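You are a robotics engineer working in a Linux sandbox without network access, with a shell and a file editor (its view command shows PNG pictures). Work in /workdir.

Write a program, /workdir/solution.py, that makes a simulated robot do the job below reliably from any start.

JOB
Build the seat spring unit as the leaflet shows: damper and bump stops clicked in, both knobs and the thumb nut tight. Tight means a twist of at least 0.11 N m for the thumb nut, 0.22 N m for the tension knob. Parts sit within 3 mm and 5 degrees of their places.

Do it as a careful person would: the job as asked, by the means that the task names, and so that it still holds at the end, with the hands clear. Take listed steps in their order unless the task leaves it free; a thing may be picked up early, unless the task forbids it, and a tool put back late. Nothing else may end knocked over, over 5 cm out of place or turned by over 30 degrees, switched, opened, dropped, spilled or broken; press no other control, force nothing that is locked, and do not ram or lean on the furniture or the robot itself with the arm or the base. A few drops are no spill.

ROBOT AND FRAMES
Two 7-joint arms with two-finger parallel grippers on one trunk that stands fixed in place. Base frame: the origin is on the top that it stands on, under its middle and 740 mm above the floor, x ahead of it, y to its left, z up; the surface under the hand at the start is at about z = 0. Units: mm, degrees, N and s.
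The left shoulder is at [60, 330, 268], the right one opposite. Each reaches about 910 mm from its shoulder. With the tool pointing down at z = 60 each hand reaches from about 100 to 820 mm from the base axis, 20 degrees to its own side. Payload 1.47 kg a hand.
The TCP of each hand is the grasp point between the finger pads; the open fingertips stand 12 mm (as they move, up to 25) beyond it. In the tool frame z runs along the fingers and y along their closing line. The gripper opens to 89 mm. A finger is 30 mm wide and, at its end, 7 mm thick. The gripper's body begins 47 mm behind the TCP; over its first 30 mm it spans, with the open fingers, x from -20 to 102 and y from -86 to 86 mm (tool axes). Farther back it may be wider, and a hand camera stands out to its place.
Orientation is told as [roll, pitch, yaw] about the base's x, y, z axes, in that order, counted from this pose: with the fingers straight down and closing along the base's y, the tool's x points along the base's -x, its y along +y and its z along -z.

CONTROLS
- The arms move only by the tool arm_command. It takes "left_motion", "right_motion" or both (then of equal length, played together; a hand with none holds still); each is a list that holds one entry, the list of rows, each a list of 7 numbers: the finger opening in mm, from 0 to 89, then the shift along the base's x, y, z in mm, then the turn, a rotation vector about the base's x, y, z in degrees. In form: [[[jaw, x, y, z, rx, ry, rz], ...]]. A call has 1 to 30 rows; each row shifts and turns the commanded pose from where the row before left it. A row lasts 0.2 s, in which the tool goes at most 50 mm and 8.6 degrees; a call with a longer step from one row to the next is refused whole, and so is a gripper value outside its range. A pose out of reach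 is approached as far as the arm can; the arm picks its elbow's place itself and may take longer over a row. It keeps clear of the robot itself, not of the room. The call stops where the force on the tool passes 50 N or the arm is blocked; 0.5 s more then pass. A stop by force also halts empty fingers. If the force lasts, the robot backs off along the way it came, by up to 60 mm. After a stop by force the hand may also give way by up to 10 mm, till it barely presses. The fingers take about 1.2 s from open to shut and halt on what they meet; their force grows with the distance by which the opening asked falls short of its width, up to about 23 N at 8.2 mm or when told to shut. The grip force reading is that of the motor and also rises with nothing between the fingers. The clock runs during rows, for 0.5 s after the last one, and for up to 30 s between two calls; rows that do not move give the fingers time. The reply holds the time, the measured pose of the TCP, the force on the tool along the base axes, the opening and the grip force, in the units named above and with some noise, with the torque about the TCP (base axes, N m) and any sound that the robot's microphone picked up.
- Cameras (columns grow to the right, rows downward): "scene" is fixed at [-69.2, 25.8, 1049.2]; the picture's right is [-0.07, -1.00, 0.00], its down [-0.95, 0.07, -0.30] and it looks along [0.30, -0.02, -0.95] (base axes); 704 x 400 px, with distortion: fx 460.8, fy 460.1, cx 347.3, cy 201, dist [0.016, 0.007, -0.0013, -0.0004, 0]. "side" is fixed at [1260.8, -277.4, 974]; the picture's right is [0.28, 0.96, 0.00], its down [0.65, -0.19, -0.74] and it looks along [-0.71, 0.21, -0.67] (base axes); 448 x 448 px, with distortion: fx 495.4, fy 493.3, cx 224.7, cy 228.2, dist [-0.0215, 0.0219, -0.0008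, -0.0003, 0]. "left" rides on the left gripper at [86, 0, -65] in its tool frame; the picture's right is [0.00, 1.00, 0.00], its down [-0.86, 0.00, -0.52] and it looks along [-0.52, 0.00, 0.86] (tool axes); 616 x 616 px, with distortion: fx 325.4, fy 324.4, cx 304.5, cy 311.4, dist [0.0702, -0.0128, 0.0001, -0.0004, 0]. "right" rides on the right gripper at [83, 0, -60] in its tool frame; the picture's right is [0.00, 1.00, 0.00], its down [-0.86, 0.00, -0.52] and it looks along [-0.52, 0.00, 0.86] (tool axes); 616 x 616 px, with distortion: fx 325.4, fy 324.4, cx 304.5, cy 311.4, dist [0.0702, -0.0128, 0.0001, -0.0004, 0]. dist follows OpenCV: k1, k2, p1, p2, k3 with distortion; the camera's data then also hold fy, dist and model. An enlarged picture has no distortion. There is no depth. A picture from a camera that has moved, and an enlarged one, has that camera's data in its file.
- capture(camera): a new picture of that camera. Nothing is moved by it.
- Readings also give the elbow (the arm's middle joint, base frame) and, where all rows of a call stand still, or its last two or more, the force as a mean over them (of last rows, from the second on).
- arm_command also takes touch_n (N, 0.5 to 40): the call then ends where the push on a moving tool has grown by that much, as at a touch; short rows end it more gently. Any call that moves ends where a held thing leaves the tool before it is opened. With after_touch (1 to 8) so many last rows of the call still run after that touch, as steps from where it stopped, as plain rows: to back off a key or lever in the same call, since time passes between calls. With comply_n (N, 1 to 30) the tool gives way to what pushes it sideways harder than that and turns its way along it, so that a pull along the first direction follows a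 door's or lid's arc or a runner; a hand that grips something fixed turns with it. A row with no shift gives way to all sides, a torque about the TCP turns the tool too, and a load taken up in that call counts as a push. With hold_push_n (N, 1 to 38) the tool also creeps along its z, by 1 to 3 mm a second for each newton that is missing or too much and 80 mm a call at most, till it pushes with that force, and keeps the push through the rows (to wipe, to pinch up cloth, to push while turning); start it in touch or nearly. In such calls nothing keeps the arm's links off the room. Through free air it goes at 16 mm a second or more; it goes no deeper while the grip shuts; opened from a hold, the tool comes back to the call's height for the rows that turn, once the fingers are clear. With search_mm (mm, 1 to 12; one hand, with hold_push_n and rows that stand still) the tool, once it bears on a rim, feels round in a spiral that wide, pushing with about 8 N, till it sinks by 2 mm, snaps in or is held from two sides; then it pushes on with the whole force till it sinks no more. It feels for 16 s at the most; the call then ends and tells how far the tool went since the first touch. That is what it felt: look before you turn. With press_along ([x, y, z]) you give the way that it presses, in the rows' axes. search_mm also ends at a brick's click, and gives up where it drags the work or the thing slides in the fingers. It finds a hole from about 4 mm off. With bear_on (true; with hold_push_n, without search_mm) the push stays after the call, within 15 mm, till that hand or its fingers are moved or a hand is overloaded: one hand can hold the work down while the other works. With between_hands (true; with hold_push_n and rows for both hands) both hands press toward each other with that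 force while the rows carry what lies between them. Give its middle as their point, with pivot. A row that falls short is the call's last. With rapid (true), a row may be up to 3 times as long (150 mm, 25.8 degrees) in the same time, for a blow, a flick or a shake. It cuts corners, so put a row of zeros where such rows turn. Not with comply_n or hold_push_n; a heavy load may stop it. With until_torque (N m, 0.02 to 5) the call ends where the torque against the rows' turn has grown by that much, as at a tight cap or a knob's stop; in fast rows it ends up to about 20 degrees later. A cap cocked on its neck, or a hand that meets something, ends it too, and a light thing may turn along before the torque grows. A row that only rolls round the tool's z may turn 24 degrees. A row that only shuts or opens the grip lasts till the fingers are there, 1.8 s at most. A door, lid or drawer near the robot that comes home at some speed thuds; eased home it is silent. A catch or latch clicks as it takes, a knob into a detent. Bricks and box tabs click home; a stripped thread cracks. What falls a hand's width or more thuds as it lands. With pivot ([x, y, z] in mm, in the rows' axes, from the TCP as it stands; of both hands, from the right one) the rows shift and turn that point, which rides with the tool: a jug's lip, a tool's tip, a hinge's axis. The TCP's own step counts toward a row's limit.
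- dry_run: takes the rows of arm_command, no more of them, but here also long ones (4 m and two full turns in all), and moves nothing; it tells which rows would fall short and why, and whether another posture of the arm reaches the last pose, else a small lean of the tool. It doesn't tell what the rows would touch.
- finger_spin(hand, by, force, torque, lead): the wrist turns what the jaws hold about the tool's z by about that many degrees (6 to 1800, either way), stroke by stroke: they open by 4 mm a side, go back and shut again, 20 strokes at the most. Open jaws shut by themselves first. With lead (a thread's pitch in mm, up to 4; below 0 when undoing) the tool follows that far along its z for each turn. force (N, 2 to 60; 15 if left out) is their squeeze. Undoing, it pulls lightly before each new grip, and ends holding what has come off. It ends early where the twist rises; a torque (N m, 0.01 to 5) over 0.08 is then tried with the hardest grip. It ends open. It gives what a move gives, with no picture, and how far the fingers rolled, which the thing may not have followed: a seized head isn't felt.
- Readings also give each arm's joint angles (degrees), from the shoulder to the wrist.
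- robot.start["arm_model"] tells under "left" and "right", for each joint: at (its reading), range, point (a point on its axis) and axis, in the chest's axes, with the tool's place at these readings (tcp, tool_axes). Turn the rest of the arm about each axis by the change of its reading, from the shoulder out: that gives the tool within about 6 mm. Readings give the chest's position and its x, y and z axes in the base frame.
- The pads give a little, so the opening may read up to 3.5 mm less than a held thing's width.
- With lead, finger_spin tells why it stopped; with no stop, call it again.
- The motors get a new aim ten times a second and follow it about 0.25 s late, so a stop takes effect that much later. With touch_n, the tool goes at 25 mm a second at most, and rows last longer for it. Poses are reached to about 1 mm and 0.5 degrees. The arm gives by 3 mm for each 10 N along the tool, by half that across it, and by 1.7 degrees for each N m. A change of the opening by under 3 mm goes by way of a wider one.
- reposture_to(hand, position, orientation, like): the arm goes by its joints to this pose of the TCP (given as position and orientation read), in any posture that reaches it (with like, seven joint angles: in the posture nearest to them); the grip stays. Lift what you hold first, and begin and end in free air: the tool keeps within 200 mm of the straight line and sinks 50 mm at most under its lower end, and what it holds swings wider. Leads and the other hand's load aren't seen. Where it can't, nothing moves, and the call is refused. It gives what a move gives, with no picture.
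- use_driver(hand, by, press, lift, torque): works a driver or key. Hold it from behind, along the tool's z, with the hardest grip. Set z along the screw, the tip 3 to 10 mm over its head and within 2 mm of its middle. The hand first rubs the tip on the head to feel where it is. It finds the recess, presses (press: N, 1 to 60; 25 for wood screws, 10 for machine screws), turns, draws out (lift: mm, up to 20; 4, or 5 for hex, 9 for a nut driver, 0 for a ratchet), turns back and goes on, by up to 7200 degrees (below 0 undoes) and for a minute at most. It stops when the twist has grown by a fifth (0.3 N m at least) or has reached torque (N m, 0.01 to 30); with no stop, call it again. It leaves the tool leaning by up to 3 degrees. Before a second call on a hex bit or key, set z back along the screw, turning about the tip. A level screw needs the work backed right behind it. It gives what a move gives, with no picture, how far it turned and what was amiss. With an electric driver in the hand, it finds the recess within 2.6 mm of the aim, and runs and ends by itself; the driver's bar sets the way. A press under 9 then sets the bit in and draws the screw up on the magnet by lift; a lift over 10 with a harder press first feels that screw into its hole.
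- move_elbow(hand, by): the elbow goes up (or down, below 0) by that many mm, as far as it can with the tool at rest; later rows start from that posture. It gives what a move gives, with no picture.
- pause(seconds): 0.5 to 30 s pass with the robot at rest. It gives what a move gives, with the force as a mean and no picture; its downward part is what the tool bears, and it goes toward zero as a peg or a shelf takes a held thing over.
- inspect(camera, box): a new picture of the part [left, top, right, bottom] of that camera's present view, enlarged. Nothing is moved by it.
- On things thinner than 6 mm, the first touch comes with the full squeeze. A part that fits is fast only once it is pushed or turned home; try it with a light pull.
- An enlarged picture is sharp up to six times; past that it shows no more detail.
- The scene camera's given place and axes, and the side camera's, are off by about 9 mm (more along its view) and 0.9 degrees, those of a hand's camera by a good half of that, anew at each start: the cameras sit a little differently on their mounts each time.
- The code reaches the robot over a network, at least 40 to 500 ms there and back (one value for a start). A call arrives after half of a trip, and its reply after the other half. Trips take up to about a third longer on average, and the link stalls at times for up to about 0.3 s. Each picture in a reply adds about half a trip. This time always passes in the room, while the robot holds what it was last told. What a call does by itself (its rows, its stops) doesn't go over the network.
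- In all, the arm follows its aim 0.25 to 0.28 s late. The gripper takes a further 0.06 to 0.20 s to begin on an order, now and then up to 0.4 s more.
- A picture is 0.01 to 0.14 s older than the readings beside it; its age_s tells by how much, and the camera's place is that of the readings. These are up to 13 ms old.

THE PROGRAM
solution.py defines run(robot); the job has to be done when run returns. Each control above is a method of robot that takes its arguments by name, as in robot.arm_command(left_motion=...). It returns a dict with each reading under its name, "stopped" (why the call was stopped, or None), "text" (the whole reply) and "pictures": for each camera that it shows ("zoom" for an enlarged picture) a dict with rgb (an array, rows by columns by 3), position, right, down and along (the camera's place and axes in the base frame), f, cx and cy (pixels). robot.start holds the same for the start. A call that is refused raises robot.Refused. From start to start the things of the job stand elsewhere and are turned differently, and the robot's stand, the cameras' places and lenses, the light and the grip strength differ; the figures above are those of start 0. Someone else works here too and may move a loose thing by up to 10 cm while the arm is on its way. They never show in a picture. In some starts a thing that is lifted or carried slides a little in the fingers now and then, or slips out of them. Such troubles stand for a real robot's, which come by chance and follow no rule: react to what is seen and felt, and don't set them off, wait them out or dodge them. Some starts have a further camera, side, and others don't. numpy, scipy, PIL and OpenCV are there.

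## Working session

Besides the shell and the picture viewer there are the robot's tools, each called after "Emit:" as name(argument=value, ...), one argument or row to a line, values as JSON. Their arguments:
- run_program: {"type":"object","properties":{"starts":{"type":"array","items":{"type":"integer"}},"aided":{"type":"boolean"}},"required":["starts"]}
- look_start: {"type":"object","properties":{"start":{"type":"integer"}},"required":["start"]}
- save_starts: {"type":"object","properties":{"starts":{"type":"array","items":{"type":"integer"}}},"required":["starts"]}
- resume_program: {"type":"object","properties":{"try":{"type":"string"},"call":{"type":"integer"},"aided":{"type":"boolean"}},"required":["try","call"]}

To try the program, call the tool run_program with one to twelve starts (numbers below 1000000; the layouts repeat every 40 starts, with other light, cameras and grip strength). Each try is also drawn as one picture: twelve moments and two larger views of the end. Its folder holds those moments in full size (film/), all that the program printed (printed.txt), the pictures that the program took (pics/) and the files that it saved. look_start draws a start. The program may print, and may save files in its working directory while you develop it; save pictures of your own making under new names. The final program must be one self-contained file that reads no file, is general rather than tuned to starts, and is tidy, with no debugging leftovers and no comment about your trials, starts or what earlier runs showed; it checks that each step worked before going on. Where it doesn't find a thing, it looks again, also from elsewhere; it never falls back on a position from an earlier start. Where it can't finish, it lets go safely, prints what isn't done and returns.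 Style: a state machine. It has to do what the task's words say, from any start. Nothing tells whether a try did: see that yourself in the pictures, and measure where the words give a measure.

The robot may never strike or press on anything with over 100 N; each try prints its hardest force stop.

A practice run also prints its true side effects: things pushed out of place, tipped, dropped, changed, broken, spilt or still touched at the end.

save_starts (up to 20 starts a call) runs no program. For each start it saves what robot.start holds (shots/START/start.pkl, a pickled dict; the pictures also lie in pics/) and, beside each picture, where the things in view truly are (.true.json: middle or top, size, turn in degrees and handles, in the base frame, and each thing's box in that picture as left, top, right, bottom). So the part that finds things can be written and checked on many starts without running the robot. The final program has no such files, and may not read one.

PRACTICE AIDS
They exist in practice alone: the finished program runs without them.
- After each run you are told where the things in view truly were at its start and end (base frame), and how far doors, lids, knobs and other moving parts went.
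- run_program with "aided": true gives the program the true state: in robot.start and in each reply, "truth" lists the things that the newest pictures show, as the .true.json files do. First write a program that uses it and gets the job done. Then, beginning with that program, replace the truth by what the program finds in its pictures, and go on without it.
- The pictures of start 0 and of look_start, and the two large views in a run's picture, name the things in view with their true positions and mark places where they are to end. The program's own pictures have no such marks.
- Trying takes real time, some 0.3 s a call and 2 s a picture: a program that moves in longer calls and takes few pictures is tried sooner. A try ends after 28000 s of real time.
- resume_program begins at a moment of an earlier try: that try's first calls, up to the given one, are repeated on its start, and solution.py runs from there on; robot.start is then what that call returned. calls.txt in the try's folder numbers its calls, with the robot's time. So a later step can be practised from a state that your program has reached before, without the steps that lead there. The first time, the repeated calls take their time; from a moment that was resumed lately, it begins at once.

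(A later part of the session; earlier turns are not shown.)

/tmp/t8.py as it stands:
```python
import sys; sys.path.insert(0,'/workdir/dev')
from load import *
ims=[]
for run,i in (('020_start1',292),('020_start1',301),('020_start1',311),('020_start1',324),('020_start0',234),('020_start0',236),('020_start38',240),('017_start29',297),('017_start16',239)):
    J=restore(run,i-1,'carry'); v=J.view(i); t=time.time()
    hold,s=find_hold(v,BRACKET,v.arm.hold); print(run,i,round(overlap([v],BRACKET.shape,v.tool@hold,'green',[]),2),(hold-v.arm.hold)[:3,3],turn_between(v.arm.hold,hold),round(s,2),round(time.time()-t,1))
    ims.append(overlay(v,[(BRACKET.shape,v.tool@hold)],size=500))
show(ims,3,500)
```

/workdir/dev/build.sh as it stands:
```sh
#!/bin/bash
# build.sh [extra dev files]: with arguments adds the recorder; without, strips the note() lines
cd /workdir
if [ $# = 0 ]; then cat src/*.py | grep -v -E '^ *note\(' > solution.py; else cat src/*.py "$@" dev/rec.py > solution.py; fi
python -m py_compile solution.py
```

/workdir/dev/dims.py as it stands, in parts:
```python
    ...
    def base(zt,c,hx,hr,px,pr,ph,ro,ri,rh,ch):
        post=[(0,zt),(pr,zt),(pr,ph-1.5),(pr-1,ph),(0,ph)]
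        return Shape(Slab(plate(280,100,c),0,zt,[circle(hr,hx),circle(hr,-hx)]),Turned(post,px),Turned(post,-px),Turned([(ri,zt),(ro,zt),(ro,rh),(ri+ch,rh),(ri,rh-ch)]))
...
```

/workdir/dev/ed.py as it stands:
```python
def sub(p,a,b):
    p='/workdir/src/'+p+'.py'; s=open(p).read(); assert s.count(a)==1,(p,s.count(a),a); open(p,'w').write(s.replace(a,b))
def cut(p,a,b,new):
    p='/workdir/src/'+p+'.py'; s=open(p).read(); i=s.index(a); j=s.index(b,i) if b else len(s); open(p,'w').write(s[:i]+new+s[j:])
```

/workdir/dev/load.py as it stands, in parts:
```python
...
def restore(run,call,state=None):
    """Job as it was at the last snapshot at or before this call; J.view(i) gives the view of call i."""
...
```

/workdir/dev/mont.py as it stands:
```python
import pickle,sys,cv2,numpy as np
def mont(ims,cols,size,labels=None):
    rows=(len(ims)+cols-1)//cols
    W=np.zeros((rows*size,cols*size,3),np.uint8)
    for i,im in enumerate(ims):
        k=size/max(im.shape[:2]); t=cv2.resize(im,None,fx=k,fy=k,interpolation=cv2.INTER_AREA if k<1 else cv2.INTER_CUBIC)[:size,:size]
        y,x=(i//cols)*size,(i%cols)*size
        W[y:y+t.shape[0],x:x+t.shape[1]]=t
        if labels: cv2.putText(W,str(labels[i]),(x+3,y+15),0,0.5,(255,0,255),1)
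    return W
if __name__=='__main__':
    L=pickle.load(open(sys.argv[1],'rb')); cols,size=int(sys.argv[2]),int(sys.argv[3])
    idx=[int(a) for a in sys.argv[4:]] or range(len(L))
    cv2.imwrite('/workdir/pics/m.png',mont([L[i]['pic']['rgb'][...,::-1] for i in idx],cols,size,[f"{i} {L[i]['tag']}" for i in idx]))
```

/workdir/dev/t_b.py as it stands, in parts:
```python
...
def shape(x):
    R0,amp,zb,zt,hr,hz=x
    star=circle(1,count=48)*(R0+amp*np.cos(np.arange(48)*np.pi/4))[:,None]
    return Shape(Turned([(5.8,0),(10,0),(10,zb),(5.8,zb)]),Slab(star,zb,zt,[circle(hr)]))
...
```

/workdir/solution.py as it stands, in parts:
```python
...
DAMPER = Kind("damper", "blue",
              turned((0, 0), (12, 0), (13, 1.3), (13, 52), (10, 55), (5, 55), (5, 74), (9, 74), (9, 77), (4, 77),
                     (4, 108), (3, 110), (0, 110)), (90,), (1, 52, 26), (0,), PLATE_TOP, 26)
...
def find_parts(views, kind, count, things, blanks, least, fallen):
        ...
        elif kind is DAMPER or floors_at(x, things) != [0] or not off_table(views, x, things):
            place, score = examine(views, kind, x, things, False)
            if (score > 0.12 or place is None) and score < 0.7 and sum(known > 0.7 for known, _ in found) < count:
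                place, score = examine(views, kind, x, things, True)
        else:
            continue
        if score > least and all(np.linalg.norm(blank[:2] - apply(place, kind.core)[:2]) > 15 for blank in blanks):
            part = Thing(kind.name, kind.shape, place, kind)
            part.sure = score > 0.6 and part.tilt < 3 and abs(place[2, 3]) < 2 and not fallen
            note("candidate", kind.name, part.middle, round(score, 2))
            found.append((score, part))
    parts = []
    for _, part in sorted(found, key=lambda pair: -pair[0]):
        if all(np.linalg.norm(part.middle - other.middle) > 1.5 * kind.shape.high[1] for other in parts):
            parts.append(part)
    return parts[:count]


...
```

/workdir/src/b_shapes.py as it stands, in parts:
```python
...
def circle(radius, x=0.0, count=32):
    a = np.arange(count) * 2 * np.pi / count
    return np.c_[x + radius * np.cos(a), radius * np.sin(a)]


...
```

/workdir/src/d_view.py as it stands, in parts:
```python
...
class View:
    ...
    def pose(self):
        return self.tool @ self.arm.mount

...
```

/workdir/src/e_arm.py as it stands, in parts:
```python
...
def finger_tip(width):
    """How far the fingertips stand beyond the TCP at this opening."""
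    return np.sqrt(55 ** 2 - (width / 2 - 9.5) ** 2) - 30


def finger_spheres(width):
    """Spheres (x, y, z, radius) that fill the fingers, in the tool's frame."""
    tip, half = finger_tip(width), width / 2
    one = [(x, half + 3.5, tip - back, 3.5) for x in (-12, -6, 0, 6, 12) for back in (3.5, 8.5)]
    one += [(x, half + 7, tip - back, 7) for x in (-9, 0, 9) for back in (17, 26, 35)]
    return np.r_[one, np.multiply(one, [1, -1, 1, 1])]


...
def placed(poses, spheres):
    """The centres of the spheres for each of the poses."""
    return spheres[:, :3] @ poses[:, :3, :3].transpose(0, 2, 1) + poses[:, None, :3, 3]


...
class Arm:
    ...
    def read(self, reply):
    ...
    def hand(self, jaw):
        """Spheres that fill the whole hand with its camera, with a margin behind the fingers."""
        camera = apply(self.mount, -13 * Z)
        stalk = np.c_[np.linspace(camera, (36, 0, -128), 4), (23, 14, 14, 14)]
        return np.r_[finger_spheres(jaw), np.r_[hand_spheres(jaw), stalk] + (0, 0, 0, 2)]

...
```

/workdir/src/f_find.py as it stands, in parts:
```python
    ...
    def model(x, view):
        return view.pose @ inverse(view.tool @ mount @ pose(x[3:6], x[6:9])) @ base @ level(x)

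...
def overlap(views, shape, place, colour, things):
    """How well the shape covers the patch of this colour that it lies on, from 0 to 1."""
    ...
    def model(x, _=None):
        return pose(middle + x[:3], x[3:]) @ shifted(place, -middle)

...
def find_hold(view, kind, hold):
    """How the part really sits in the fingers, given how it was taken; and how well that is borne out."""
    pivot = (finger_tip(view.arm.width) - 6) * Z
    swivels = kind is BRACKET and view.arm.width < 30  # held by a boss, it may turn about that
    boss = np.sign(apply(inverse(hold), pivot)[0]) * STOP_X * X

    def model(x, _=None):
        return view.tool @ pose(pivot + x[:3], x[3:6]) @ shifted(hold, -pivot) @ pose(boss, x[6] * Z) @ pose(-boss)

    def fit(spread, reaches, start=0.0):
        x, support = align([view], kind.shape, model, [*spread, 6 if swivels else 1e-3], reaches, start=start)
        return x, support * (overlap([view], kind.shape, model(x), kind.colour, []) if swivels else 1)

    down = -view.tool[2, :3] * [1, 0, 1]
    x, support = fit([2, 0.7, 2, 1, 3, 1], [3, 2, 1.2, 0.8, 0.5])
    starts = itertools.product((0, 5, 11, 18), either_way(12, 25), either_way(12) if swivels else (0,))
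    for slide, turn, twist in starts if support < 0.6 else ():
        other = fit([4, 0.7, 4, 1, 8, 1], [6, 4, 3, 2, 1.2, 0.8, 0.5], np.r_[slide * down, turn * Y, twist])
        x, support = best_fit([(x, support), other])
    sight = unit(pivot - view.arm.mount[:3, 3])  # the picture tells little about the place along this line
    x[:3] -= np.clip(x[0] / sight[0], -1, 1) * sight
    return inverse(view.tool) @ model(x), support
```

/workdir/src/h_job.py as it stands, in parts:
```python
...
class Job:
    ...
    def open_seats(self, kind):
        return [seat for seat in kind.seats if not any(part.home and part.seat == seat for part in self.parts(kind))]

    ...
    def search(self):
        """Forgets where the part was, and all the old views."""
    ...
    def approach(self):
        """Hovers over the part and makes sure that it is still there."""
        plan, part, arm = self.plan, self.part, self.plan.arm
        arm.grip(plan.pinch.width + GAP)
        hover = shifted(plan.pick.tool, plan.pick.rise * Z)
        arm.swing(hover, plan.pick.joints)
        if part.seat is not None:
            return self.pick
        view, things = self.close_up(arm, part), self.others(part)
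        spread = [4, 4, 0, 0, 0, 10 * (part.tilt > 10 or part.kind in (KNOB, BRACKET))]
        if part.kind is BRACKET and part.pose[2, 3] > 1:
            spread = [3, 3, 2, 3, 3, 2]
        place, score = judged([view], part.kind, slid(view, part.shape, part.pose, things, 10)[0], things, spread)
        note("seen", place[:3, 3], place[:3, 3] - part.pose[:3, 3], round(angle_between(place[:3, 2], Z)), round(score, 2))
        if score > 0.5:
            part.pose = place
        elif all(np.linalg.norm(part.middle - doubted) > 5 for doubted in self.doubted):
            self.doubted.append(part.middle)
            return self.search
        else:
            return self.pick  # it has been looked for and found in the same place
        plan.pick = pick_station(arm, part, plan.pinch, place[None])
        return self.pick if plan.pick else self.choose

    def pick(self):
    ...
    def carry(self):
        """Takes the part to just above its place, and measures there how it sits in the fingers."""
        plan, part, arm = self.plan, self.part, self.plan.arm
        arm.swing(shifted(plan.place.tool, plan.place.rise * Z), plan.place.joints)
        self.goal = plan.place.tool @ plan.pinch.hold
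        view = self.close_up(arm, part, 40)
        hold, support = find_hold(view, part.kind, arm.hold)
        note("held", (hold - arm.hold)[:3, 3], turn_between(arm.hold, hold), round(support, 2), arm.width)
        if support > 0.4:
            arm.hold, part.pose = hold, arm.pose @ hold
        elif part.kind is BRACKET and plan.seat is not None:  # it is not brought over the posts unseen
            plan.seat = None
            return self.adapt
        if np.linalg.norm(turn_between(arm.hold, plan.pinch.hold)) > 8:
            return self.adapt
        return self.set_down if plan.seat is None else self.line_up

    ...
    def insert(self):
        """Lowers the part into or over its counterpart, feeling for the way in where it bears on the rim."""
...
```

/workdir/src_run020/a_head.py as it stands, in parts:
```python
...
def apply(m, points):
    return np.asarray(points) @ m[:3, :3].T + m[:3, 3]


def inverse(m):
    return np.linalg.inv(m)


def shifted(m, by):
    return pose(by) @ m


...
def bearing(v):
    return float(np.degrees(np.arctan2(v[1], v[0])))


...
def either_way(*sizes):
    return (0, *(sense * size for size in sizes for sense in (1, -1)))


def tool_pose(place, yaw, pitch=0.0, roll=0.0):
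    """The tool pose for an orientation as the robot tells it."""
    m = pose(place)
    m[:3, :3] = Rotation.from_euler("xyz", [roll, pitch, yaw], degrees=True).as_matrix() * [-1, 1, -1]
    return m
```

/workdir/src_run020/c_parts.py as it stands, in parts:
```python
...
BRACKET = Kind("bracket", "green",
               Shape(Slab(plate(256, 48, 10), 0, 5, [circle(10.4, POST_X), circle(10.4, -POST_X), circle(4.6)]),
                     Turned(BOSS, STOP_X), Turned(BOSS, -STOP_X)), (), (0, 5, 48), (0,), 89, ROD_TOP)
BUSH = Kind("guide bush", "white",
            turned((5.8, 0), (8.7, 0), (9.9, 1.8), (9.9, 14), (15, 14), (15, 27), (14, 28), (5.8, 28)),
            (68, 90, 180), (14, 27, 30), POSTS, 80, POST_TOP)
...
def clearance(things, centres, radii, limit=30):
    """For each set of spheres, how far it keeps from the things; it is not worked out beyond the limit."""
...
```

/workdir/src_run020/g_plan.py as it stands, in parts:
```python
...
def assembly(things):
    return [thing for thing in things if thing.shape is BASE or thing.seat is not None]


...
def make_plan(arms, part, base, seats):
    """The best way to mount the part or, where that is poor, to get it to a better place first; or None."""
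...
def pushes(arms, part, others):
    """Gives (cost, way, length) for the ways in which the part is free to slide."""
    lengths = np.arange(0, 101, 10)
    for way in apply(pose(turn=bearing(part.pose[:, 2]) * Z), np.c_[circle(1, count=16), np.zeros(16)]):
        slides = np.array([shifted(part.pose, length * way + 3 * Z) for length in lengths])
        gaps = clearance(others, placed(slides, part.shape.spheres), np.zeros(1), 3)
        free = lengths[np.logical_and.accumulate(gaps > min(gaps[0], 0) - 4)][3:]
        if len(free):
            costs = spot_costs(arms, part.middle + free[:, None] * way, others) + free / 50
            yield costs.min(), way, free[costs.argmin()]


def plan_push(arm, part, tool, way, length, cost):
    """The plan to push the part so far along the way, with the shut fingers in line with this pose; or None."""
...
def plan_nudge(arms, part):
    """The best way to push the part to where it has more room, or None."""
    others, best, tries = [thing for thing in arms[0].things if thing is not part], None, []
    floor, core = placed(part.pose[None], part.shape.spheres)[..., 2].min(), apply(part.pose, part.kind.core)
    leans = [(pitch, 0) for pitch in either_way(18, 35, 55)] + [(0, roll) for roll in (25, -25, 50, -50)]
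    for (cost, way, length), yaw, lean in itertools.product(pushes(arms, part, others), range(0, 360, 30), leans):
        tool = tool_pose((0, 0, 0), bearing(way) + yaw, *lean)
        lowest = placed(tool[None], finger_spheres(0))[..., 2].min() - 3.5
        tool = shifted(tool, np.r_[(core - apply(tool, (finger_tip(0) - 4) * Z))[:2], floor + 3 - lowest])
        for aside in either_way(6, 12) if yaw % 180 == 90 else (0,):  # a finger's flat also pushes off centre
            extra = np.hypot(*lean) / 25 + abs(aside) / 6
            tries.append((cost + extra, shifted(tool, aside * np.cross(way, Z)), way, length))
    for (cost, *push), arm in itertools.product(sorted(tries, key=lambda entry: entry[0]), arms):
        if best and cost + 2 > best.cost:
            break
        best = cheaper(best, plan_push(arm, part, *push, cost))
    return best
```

View /workdir/pics/m.png

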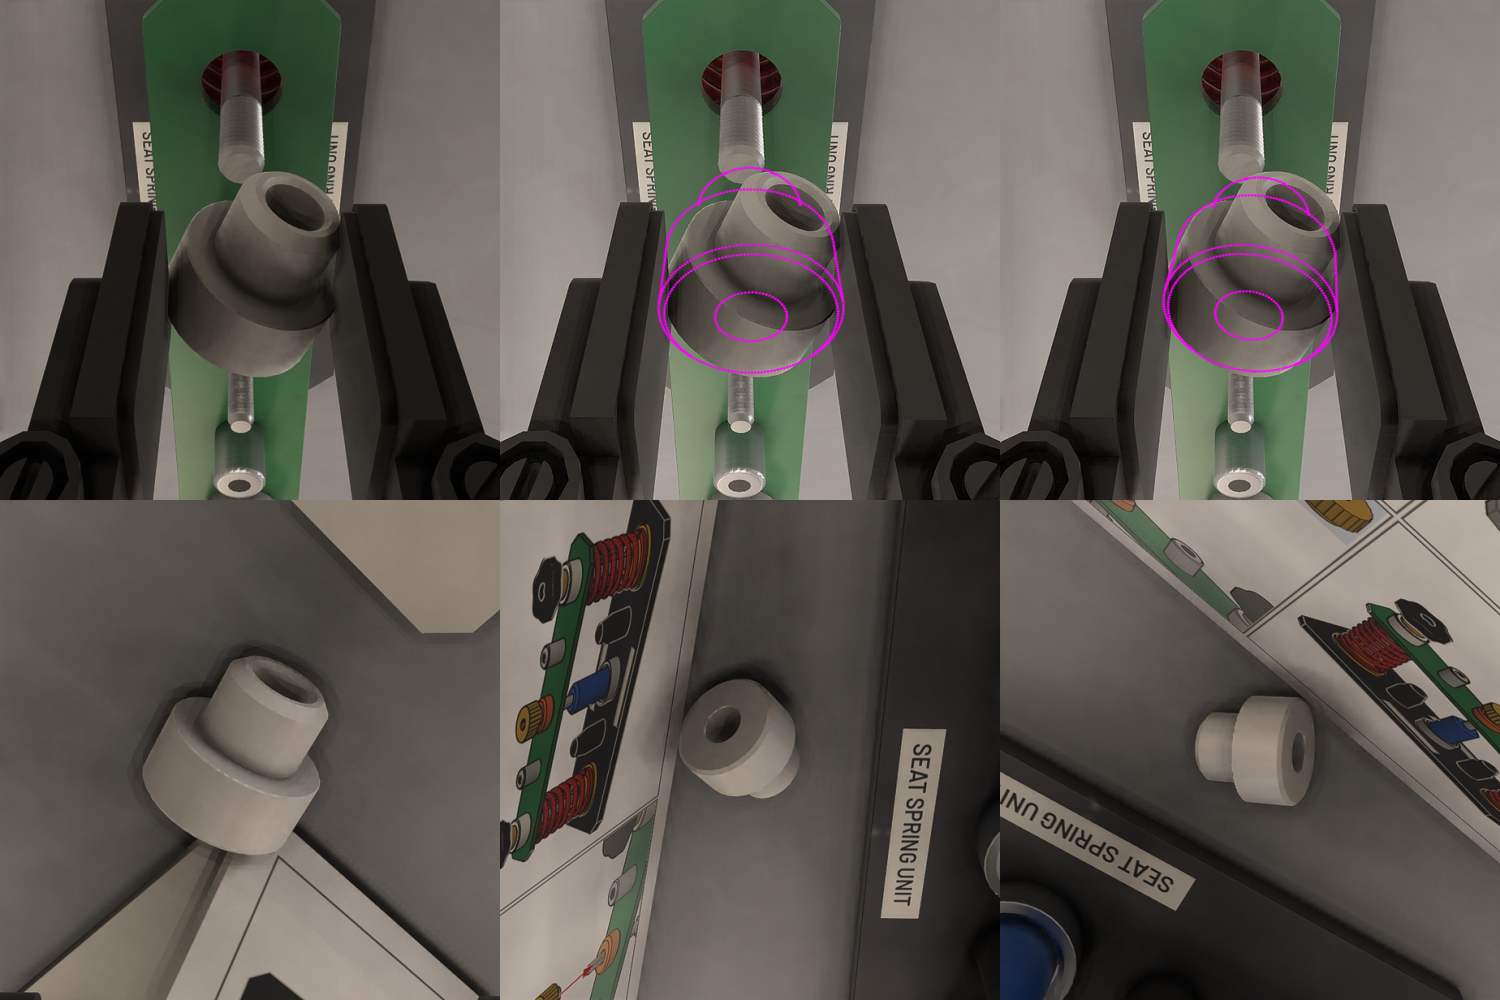

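```bash
cd /workdir; python - <<'E'
import glob,re,collections
for pat,name,th in ((r'\] seen .* ([\d.]+)$','seen',0.75),(r'\] held .*\] ([\d.]+) [\d.]+$','held',0.72)):
  S=collections.defaultdict(list)
  for f in sorted(glob.glob('runs/01[5-9]*/dbg.txt')+glob.glob('runs/020*/dbg.txt')):
    kind=None; L=open(f).read().split('\n')
    for n,l in enumerate(L):
        m=re.search(r'plan (.*?) (left|right) ',l)
        if m: kind=m.group(1)
        m=re.search(pat,l)
        if m:
            bad=''
            for k in L[n+1:n+14]:
                if '] plan' in k or '] check' in k: break
                if 'TROUBLE' in k or 'searched' in k or 'adapt' in k: bad+=k.split('] ')[1].split()[0][0]+(k.split('] ')[1].split()[1][:3] if 'TROUBLE' in k else '')
            S[kind].append((float(m.group(1)),f.split('/')[1][1:3]+'_'+f.split('/')[1][9:]+':'+l[1:l.index(' ')]+bad))
  for k,v in S.items():
    v.sort(key=lambda x:x[0])
    print(name,k,len(v),' '.join(f'{a}@{b}' for a,b in v if a<th and '16_16' not in b))
E
export OMP_NUM_THREADS=1; cat > /tmp/t10.py <<'E'
import sys; sys.path.insert(0,'/workdir/dev')
from load import *
J=restore('020_start20',294,'nudge'); part=J.part
B=inverse(J.base.pose); print('part in base',apply(B,part.middle),'leaflet',[apply(B,t.pose[:3,3]) for t in J.things if t.name=='leaflet'],J.base.pose[:3,3],bearing(J.base.pose[:,0]))
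others=J.others(part)
for c,w,l in pushes(J.arms,part,others): print(round(c,1),(B[:3,:3]@w).round(2).tolist(),l)
t=time.time(); p=plan_nudge(J.arms,part); print(p and p.cost,time.time()-t)
t=time.time(); p=make_plan(J.arms,part,J.base,J.open_seats(BUSH)); print(p and p.cost,time.time()-t)
E
python /tmp/t10.py
```

```text
seen damper 41 0.52@15_12:122 0.58@15_12:126aTcar 0.71@15_12:167a 0.74@16_19:65
seen bump stop 80 0.72@20_1:81
seen spring cup 86 
seen spring 81 0.72@17_22:219
seen bracket 35 0.65@16_15:201 0.69@17_12:257 0.71@15_9:186 0.71@16_2:213s 0.71@20_31:225 0.73@17_22:241 0.74@17_23:240
seen guide bush 84 0.49@20_39:477 0.5@20_39:456Tpic 0.6@20_20:268Tins 0.62@20_39:331Tpic 0.7@20_39:435 0.74@17_23:304
seen tension knob 68 0.68@20_33:340 0.7@20_20:389 0.72@20_36:327 0.73@16_11:325 0.74@17_25:288 0.74@20_31:321
seen rubber buffer 33 
seen thumb nut 48 
held damper 40 0.48@15_12:95Tlin 0.48@15_12:137aTcar 0.69@15_12:177a
held bump stop 80 0.7@17_16:103sTins
held spring cup 72 
held spring 69 0.68@16_7:233s
held bracket 39 0.34@20_1:324 0.36@20_1:292sTins 0.36@20_1:301sTins 0.37@20_1:311sTinsa 0.59@20_0:236s 0.68@20_38:240
held guide bush 75 0.62@20_20:276Tins 0.63@20_39:441
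held tension knob 66 0.7@20_1:467 0.71@20_20:398
held rubber buffer 33 
held thumb nut 33 
part in base [-28.1 -88.1  12.9] leaflet [array([  -8.6, -109.5,    0. ])] [431.7 -58.9   0. ] 99.17660317378385
8.0 [0.98, -0.2, 0.0] 30
5.2 [0.98, 0.19, 0.0] 40
5.9 [0.83, 0.55, 0.0] 30
7.1 [0.56, 0.83, 0.0] 30
7.8 [0.2, 0.98, 0.0] 30
7.8 [-0.19, 0.98, 0.0] 30
7.1 [-0.55, 0.83, 0.0] 30
5.9 [-0.83, 0.56, 0.0] 30
6.4 [-0.98, 0.2, 0.0] 60
None 17.723628282546997
None 5.498027801513672
```

```bash
cd /workdir; export OMP_NUM_THREADS=1; cat > /tmp/t11.py <<'E'
import sys; sys.path.insert(0,'/workdir/dev')
from load import *
J=restore('020_start20',294,'nudge'); part=J.part
B=inverse(J.base.pose); others=J.others(part)
floor, core = placed(part.pose[None], part.shape.spheres)[..., 2].min(), apply(part.pose, part.kind.core)
leans = [(pitch, 0) for pitch in either_way(18, 35, 55)] + [(0, roll) for roll in (25, -25, 50, -50)]
for sense in (1,-1):
  way=sense*J.base.pose[:3,0]
  for yaw in (0,180):
    for lean in leans[:7]:
        tool = tool_pose((0, 0, 0), bearing(way) + yaw, *lean)
        lowest = placed(tool[None], finger_spheres(0))[..., 2].min() - 3.5
        tool = shifted(tool, np.r_[(core - apply(tool, (finger_tip(0) - 4) * Z))[:2], floor + 3 - lowest])
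        arm=J.arms[0]; hand=arm.hand(0); c=placed(tool[None],hand)[0]
        g=[(round(float((clearance([t],c[:,None],np.zeros(1),90)-hand[:,3]).min()),1),t.name,hand[(clearance([t],c[:,None],np.zeros(1),90)-hand[:,3]).argmin()].round().tolist()) for t in others]
        print(sense,yaw,lean,min(g),[bool(plan_push(a,part,tool,way,100,0)) for a in J.arms])
E
python /tmp/t11.py
```

```text
1 0 (0, 0) (-2.5, 'leaflet', [6.0, -41.0, -38.0, 14.0]) [False, False]
1 0 (18, 0) (1.1, 'leaflet', [-6.0, -41.0, -38.0, 14.0]) [False, False]
1 0 (-18, 0) (-5.5, 'leaflet', [6.0, -41.0, -38.0, 14.0]) [False, False]
1 0 (35, 0) (0.1, 'leaflet', [-6.0, -41.0, -38.0, 14.0]) [False, False]
1 0 (-35, 0) (-10.6, 'leaflet', [6.0, -41.0, -38.0, 14.0]) [False, False]
1 0 (55, 0) (-4.5, 'leaflet', [-6.0, -41.0, -38.0, 14.0]) [False, False]
1 0 (-55, 0) (-23.1, 'leaflet', [95.0, 4.0, -84.0, 25.0]) [False, False]
1 180 (0, 0) (-2.5, 'leaflet', [-6.0, 41.0, -38.0, 14.0]) [False, False]
1 180 (18, 0) (-5.5, 'leaflet', [-6.0, 41.0, -38.0, 14.0]) [False, False]
1 180 (-18, 0) (1.1, 'leaflet', [6.0, 41.0, -38.0, 14.0]) [False, False]
1 180 (35, 0) (-10.6, 'leaflet', [-6.0, 41.0, -38.0, 14.0]) [False, False]
1 180 (-35, 0) (0.1, 'leaflet', [6.0, 41.0, -38.0, 14.0]) [False, False]
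1 180 (55, 0) (-18.8, 'leaflet', [-6.0, 41.0, -38.0, 14.0]) [False, False]
1 180 (-55, 0) (-4.5, 'leaflet', [6.0, 41.0, -38.0, 14.0]) [False, False]
-1 0 (0, 0) (-2.5, 'leaflet', [-6.0, 41.0, -38.0, 14.0]) [False, False]
-1 0 (18, 0) (-5.5, 'leaflet', [-6.0, 41.0, -38.0, 14.0]) [False, False]
-1 0 (-18, 0) (1.1, 'leaflet', [6.0, 41.0, -38.0, 14.0]) [False, False]
-1 0 (35, 0) (-10.6, 'leaflet', [-6.0, 41.0, -38.0, 14.0]) [False, False]
-1 0 (-35, 0) (0.1, 'leaflet', [6.0, 41.0, -38.0, 14.0]) [False, False]
-1 0 (55, 0) (-18.8, 'leaflet', [-6.0, 41.0, -38.0, 14.0]) [False, False]
-1 0 (-55, 0) (-4.5, 'leaflet', [6.0, 41.0, -38.0, 14.0]) [False, False]
-1 180 (0, 0) (-2.5, 'leaflet', [6.0, -41.0, -38.0, 14.0]) [False, False]
-1 180 (18, 0) (1.1, 'leaflet', [-6.0, -41.0, -38.0, 14.0]) [False, False]
-1 180 (-18, 0) (-5.5, 'leaflet', [6.0, -41.0, -38.0, 14.0]) [False, False]
-1 180 (35, 0) (0.1, 'leaflet', [-6.0, -41.0, -38.0, 14.0]) [False, False]
-1 180 (-35, 0) (-10.6, 'leaflet', [6.0, -41.0, -38.0, 14.0]) [False, False]
-1 180 (55, 0) (-4.5, 'leaflet', [-6.0, -41.0, -38.0, 14.0]) [False, False]
-1 180 (-55, 0) (-23.1, 'leaflet', [95.0, 4.0, -84.0, 25.0]) [False, False]
```

```bash
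cd /workdir; export OMP_NUM_THREADS=1; python - <<'E'
exec(open('dev/ed.py').read())
sub('g_plan','''    """Gives (cost, way, length) for the ways in which the part is free to slide."""
    lengths = np.arange(0, 101, 10)
    for way in apply(pose(turn=bearing(part.pose[:, 2]) * Z), np.c_[circle(1, count=16), np.zeros(16)]):
''','''    """Gives (cost, way, length) for the ways in which the part is free to slide, also straight along the base."""
    lengths, base = np.arange(0, 101, 10), assembly(others)[0]
    around = apply(pose(turn=bearing(part.pose[:, 2]) * Z), np.c_[circle(1, count=16), np.zeros(16)])
    for way in (*around, base.pose[:3, 0], -base.pose[:3, 0]):
''')
sub('g_plan','''    leans = [(pitch, 0) for pitch in either_way(18, 35, 55)] + [(0, roll) for roll in (25, -25, 50, -50)]
''','''    leans = [*itertools.product(either_way(18, 35, 55), either_way(12)), *((0, roll) for roll in (25, -25, 50, -50))]
    hand = arms[0].hand(0)
''')
sub('g_plan','''        for aside in either_way(6, 12) if yaw % 180 == 90 else (0,):  # a finger's flat also pushes off centre
            extra = np.hypot(*lean) / 25 + abs(aside) / 6
            tries.append((cost + extra, shifted(tool, aside * np.cross(way, Z)), way, length))
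''','''        asides = np.array(either_way(6, 12) if yaw % 180 == 90 else (0,))  # a finger's flat also pushes off centre
        tools = np.array([shifted(tool, aside * np.cross(way, Z)) for aside in asides])
        free = clearance(others, placed(tools, hand), hand[:, 3], 2) > 1.5
        tries += [(cost + np.hypot(*lean) / 25 + abs(aside) / 6, tool, way, length)
                  for aside, tool in zip(asides[free], tools[free])]
''')
E
cat >> /tmp/t10.py <<'E'
p=plan_nudge(J.arms,part); print(p.arm.name,(B[:3,:3]@(p.place.tool-p.pick.tool)[:3,3]),(B@p.pick.tool)[:3].round(2).tolist())
E
python /tmp/t10.py
```

```text
part in base [-28.1 -88.1  12.9] leaflet [array([  -8.6, -109.5,    0. ])] [431.7 -58.9   0. ] 99.17660317378385
8.0 [0.98, -0.2, 0.0] 30
5.2 [0.98, 0.19, 0.0] 40
5.9 [0.83, 0.55, 0.0] 30
7.1 [0.56, 0.83, 0.0] 30
7.8 [0.2, 0.98, 0.0] 30
7.8 [-0.19, 0.98, 0.0] 30
7.1 [-0.55, 0.83, 0.0] 30
5.9 [-0.83, 0.56, 0.0] 30
6.4 [-0.98, 0.2, 0.0] 60
6.3 [1.0, -0.0, 0.0] 100
7.9 [-1.0, 0.0, 0.0] 30
8.845408059584114 5.132795333862305
None 4.4391028881073
right [-34.   0.   0.] [[0.82, 0.43, 0.37, 6.52], [0.48, -0.88, -0.03, -87.52], [0.31, 0.2, -0.93, 29.29]]
```

```bash
cd /workdir; export OMP_NUM_THREADS=1; grep -E "bush" runs/020_start20/dbg.txt | head -5 | cut -c1-200; python - <<'E'
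exec(open('dev/ed.py').read())
sub('f_find','''        return x, support * (overlap([view], kind.shape, model(x), kind.colour, []) if swivels else 1)
''','''        return x, np.sqrt(support * overlap([view], kind.shape, model(x), kind.colour, [])) if swivels else support
''')
sub('f_find','for slide, turn, twist in starts if support < 0.6 else ():','for slide, turn, twist in starts if support < 0.72 else ():')
sub('h_job','''        elif part.kind is BRACKET and plan.seat is not None:  # it is not brought over the posts unseen
            plan.seat = None
''','''        if support < 0.65 and plan.seat is not None and len(self.doubted) < 3:
            print(f"it is not clear how the {part.name} sits in the fingers")
            self.doubted.append(part.middle)
            plan.seat = None
''')
sub('h_job','''        if score > 0.5:
            part.pose = place
        elif all(np.linalg.norm(part.middle - doubted) > 5 for doubted in self.doubted):
            self.doubted.append(part.middle)
            return self.search
        else:
            return self.pick  # it has been looked for and found in the same place
''','''        if score < 0.68 and all(np.linalg.norm(part.middle - doubted) > 5 for doubted in self.doubted):
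            self.doubted.append(part.middle)
            return self.look_over if score > 0.45 else self.search
        if score < 0.5:
            return self.pick  # it has been looked for and found in the same place
        part.pose = place
''')
E
python /tmp/t8.py; python - <<'E'
import glob,re,collections,numpy as np
S=collections.defaultdict(list)
for f in sorted(glob.glob('/workdir/runs/01[67]*/dbg.txt')+glob.glob('/workdir/runs/020*/dbg.txt')):
    c=collections.defaultdict(list)
    for l in open(f):
        if 'missing' in l: break
        m=re.search(r'candidate (.*?) \[.*\] ([\d.]+)',l)
        if m: c[m.group(1)].append(float(m.group(2)))
    for k,v in c.items(): S[k]+=sorted(v)[::-1][:1 if k in('damper','bracket','rubber buffer','thumb nut') else 2]
for k,v in S.items(): print(k,len(v),np.percentile(v,[0,5,10,25,50]).round(2))
E
```

```text
[52 98s] candidate guide bush [ 455.3 -483.9   14. ] 0.91
[52 98s] candidate guide bush [ 532.4 -272.5   14. ] 0.7
[52 98s] found [('guide bush', array([ 455.3, -483.9,   14. ]), 0), ('guide bush', array([ 532.4, -272.5,   14. ]), 0)]
[237 453s] plan guide bush right 100 2.3 lean 0 drop 0
[264 501s] plan guide bush right -100 3.5 lean 0 drop 0
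020_start1 292 0.82 [12.2  2.2  7.8] [ 2.  21.1 -9.1] 0.83 3.3
020_start1 301 0.83 [8.3 2.6 3. ] [ 3.2 -0.6 -9.9] 0.86 3.0
020_start1 311 0.84 [8.6 2.6 3.3] [ 3.2 -0.5 -9.8] 0.87 3.8
020_start1 324 0.8 [8.7 2.3 5.2] [ 4.2  1.4 -9.8] 0.82 3.0
020_start0 234 0.57 [-5.9 -3.3 11.2] [11.2 -0.2  7.2] 0.73 3.3
020_start0 236 0.2 [-3.5 -0.1  3.7] [ -8.7 -24.   -7.9] 0.32 3.6
020_start38 240 0.81 [-1.2 -0.1  0.1] [-0.4 -4.1 -1.5] 0.75 0.1
017_start29 297 0.76 [-2.3 -0.3  2.4] [ 2.4 -2.1  2.1] 0.81 0.1
017_start16 239 0.76 [ 4.5 -1.3  3.7] [ 1.6  2.  -4.8] 0.84 3.2
bracket 11 [0.72 0.75 0.78 0.79 0.85]
spring 22 [0.74 0.74 0.75 0.8  0.86]
spring cup 22 [0.65 0.75 0.8  0.86 0.89]
damper 11 [0.63 0.66 0.7  0.71 0.71]
rubber buffer 11 [0.66 0.69 0.72 0.76 0.79]
tension knob 22 [0.69 0.71 0.75 0.77 0.82]
bump stop 22 [0.73 0.74 0.74 0.8  0.85]
thumb nut 10 [0.71 0.72 0.74 0.74 0.78]
guide bush 22 [0.65 0.69 0.7  0.78 0.84]
```

```bash
cd /workdir; python - <<'E'
exec(open('dev/ed.py').read())
sub('f_find','''            part.sure = score > 0.6 and part.tilt < 3 and abs(place[2, 3]) < 2 and not fallen
''','''            plain = score > (0.6 if kind is DAMPER else 0.73) and not fallen
            part.sure = plain and part.tilt < 3 and abs(place[2, 3]) < 2
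''')
E
bash dev/build.sh dev/dbg.py; python -c "import ast;ast.parse(open('solution.py').read())"; export OMP_NUM_THREADS=1; cat dev/t_plan.py | head -30; timeout 400 python dev/t_plan.py 1 2>&1 | tail -16 | cut -c1-150
```

```text
import sys; sys.path.insert(0,'dev')
from fake import *
TRUTH=pickle.load(open('/workdir/truth_all.pkl','rb'))
TN={'coil spring':'spring','seat bracket':'bracket'}; K={k.name:k for k in LEAFLET_ORDER}
import os
EXTRA=pickle.load(open('/workdir/extra.pkl','rb')) if os.path.exists('/workdir/extra.pkl') else {}
def scene(n):
    r=Fake(n); r.verbose=False; th=[Thing("clamp", CLAMP, pose()), Thing("pole", POLE, pose())]; arms=[Arm(r,h,th) for h in HANDS]; arms[0].other,arms[1].other=arms[::-1]
    for a in arms: a.joints=a.chain.solve(a.around(75,420,520)[None])[0][0]; a.pose=a.around(75,420,520); a.keep_out=a.outline()
    T=list(TRUTH[n]); T+=[t for t in EXTRA.get(n,[]) if t['name'] not in[x['name'] for x in T]]
    for t in T:
        nm=TN.get(t['name'],t['name']); c=np.array(t['centre'],float); P=level([c[0],c[1],t['yaw']])
        if nm=='spring unit base': base=Thing('base',BASE,P); th.append(base)
        elif nm=='parts rack': th.append(Thing(nm,RACK,P))
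        elif nm=='bracket rest': th.append(Thing(nm,REST,P))
        elif nm=='leaflet':
            v=unit(np.array([-P[1,0],P[0,0],0])); v*=np.sign(v@(c-base.pose[:3,3])); th.append(Thing(nm,LEAFLET,level([*(c-96.5*v)[:2],bearing(v)])@pose(turn=90*X)))
        elif nm=='bracket':
            top=t['foot_top_z'][1]; P=pose(c)@pose(turn=t['yaw']*Z)@pose(turn=(-t['tilt'] if t['tilt']>8 else 0)*X)@pose([0,0,-12]); P[2,3]+=max(0,-apply(P,BRACKET.shape.corners)[:,2].min()); th.append(Thing(nm,BRACKET.shape,P,BRACKET))
        else: th.append(Thing(nm,K[nm].shape,resting(K[nm],c,t['tilt'] if t['tilt']>20 else 0,t['yaw']),K[nm]))
    for a in arms: a.ground=cv2.convexHull(np.float32([t.middle[:2] for t in th if t.kind or t.shape in (BASE,RACK,REST)]))[:,0].astype(float)
    return arms,th,base
def desc(p): return f"{p.arm.name[0]} {p.cost:.1f}(t{angle_between(p.pinch.hold[:3,2],-Z):.0f}"+(f" d{p.place.drop}" if p.place.drop else "")+")"
if __name__=='__main__':
  for k in LEAFLET_ORDER*(len(sys.argv)<2): p=[q for g in families(k) for q in g]; print(k.name,len(p),[(round(angle_between(q.hold[:3,2],-Z)),round(float(q.cost),1),round(float(apply(inverse(q.hold),finger_tip(q.width)*Z)[2]),1)) for q in p[:4]])
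  for n in map(int,sys.argv[1:]):
    arms,th,base=scene(n); t=time.time(); out=[]
    for k in LEAFLET_ORDER:
        seats=list(k.seats)
        for part in [x for x in th if x.kind is k]:
1 bracket r 10.8(t8) 26s
```

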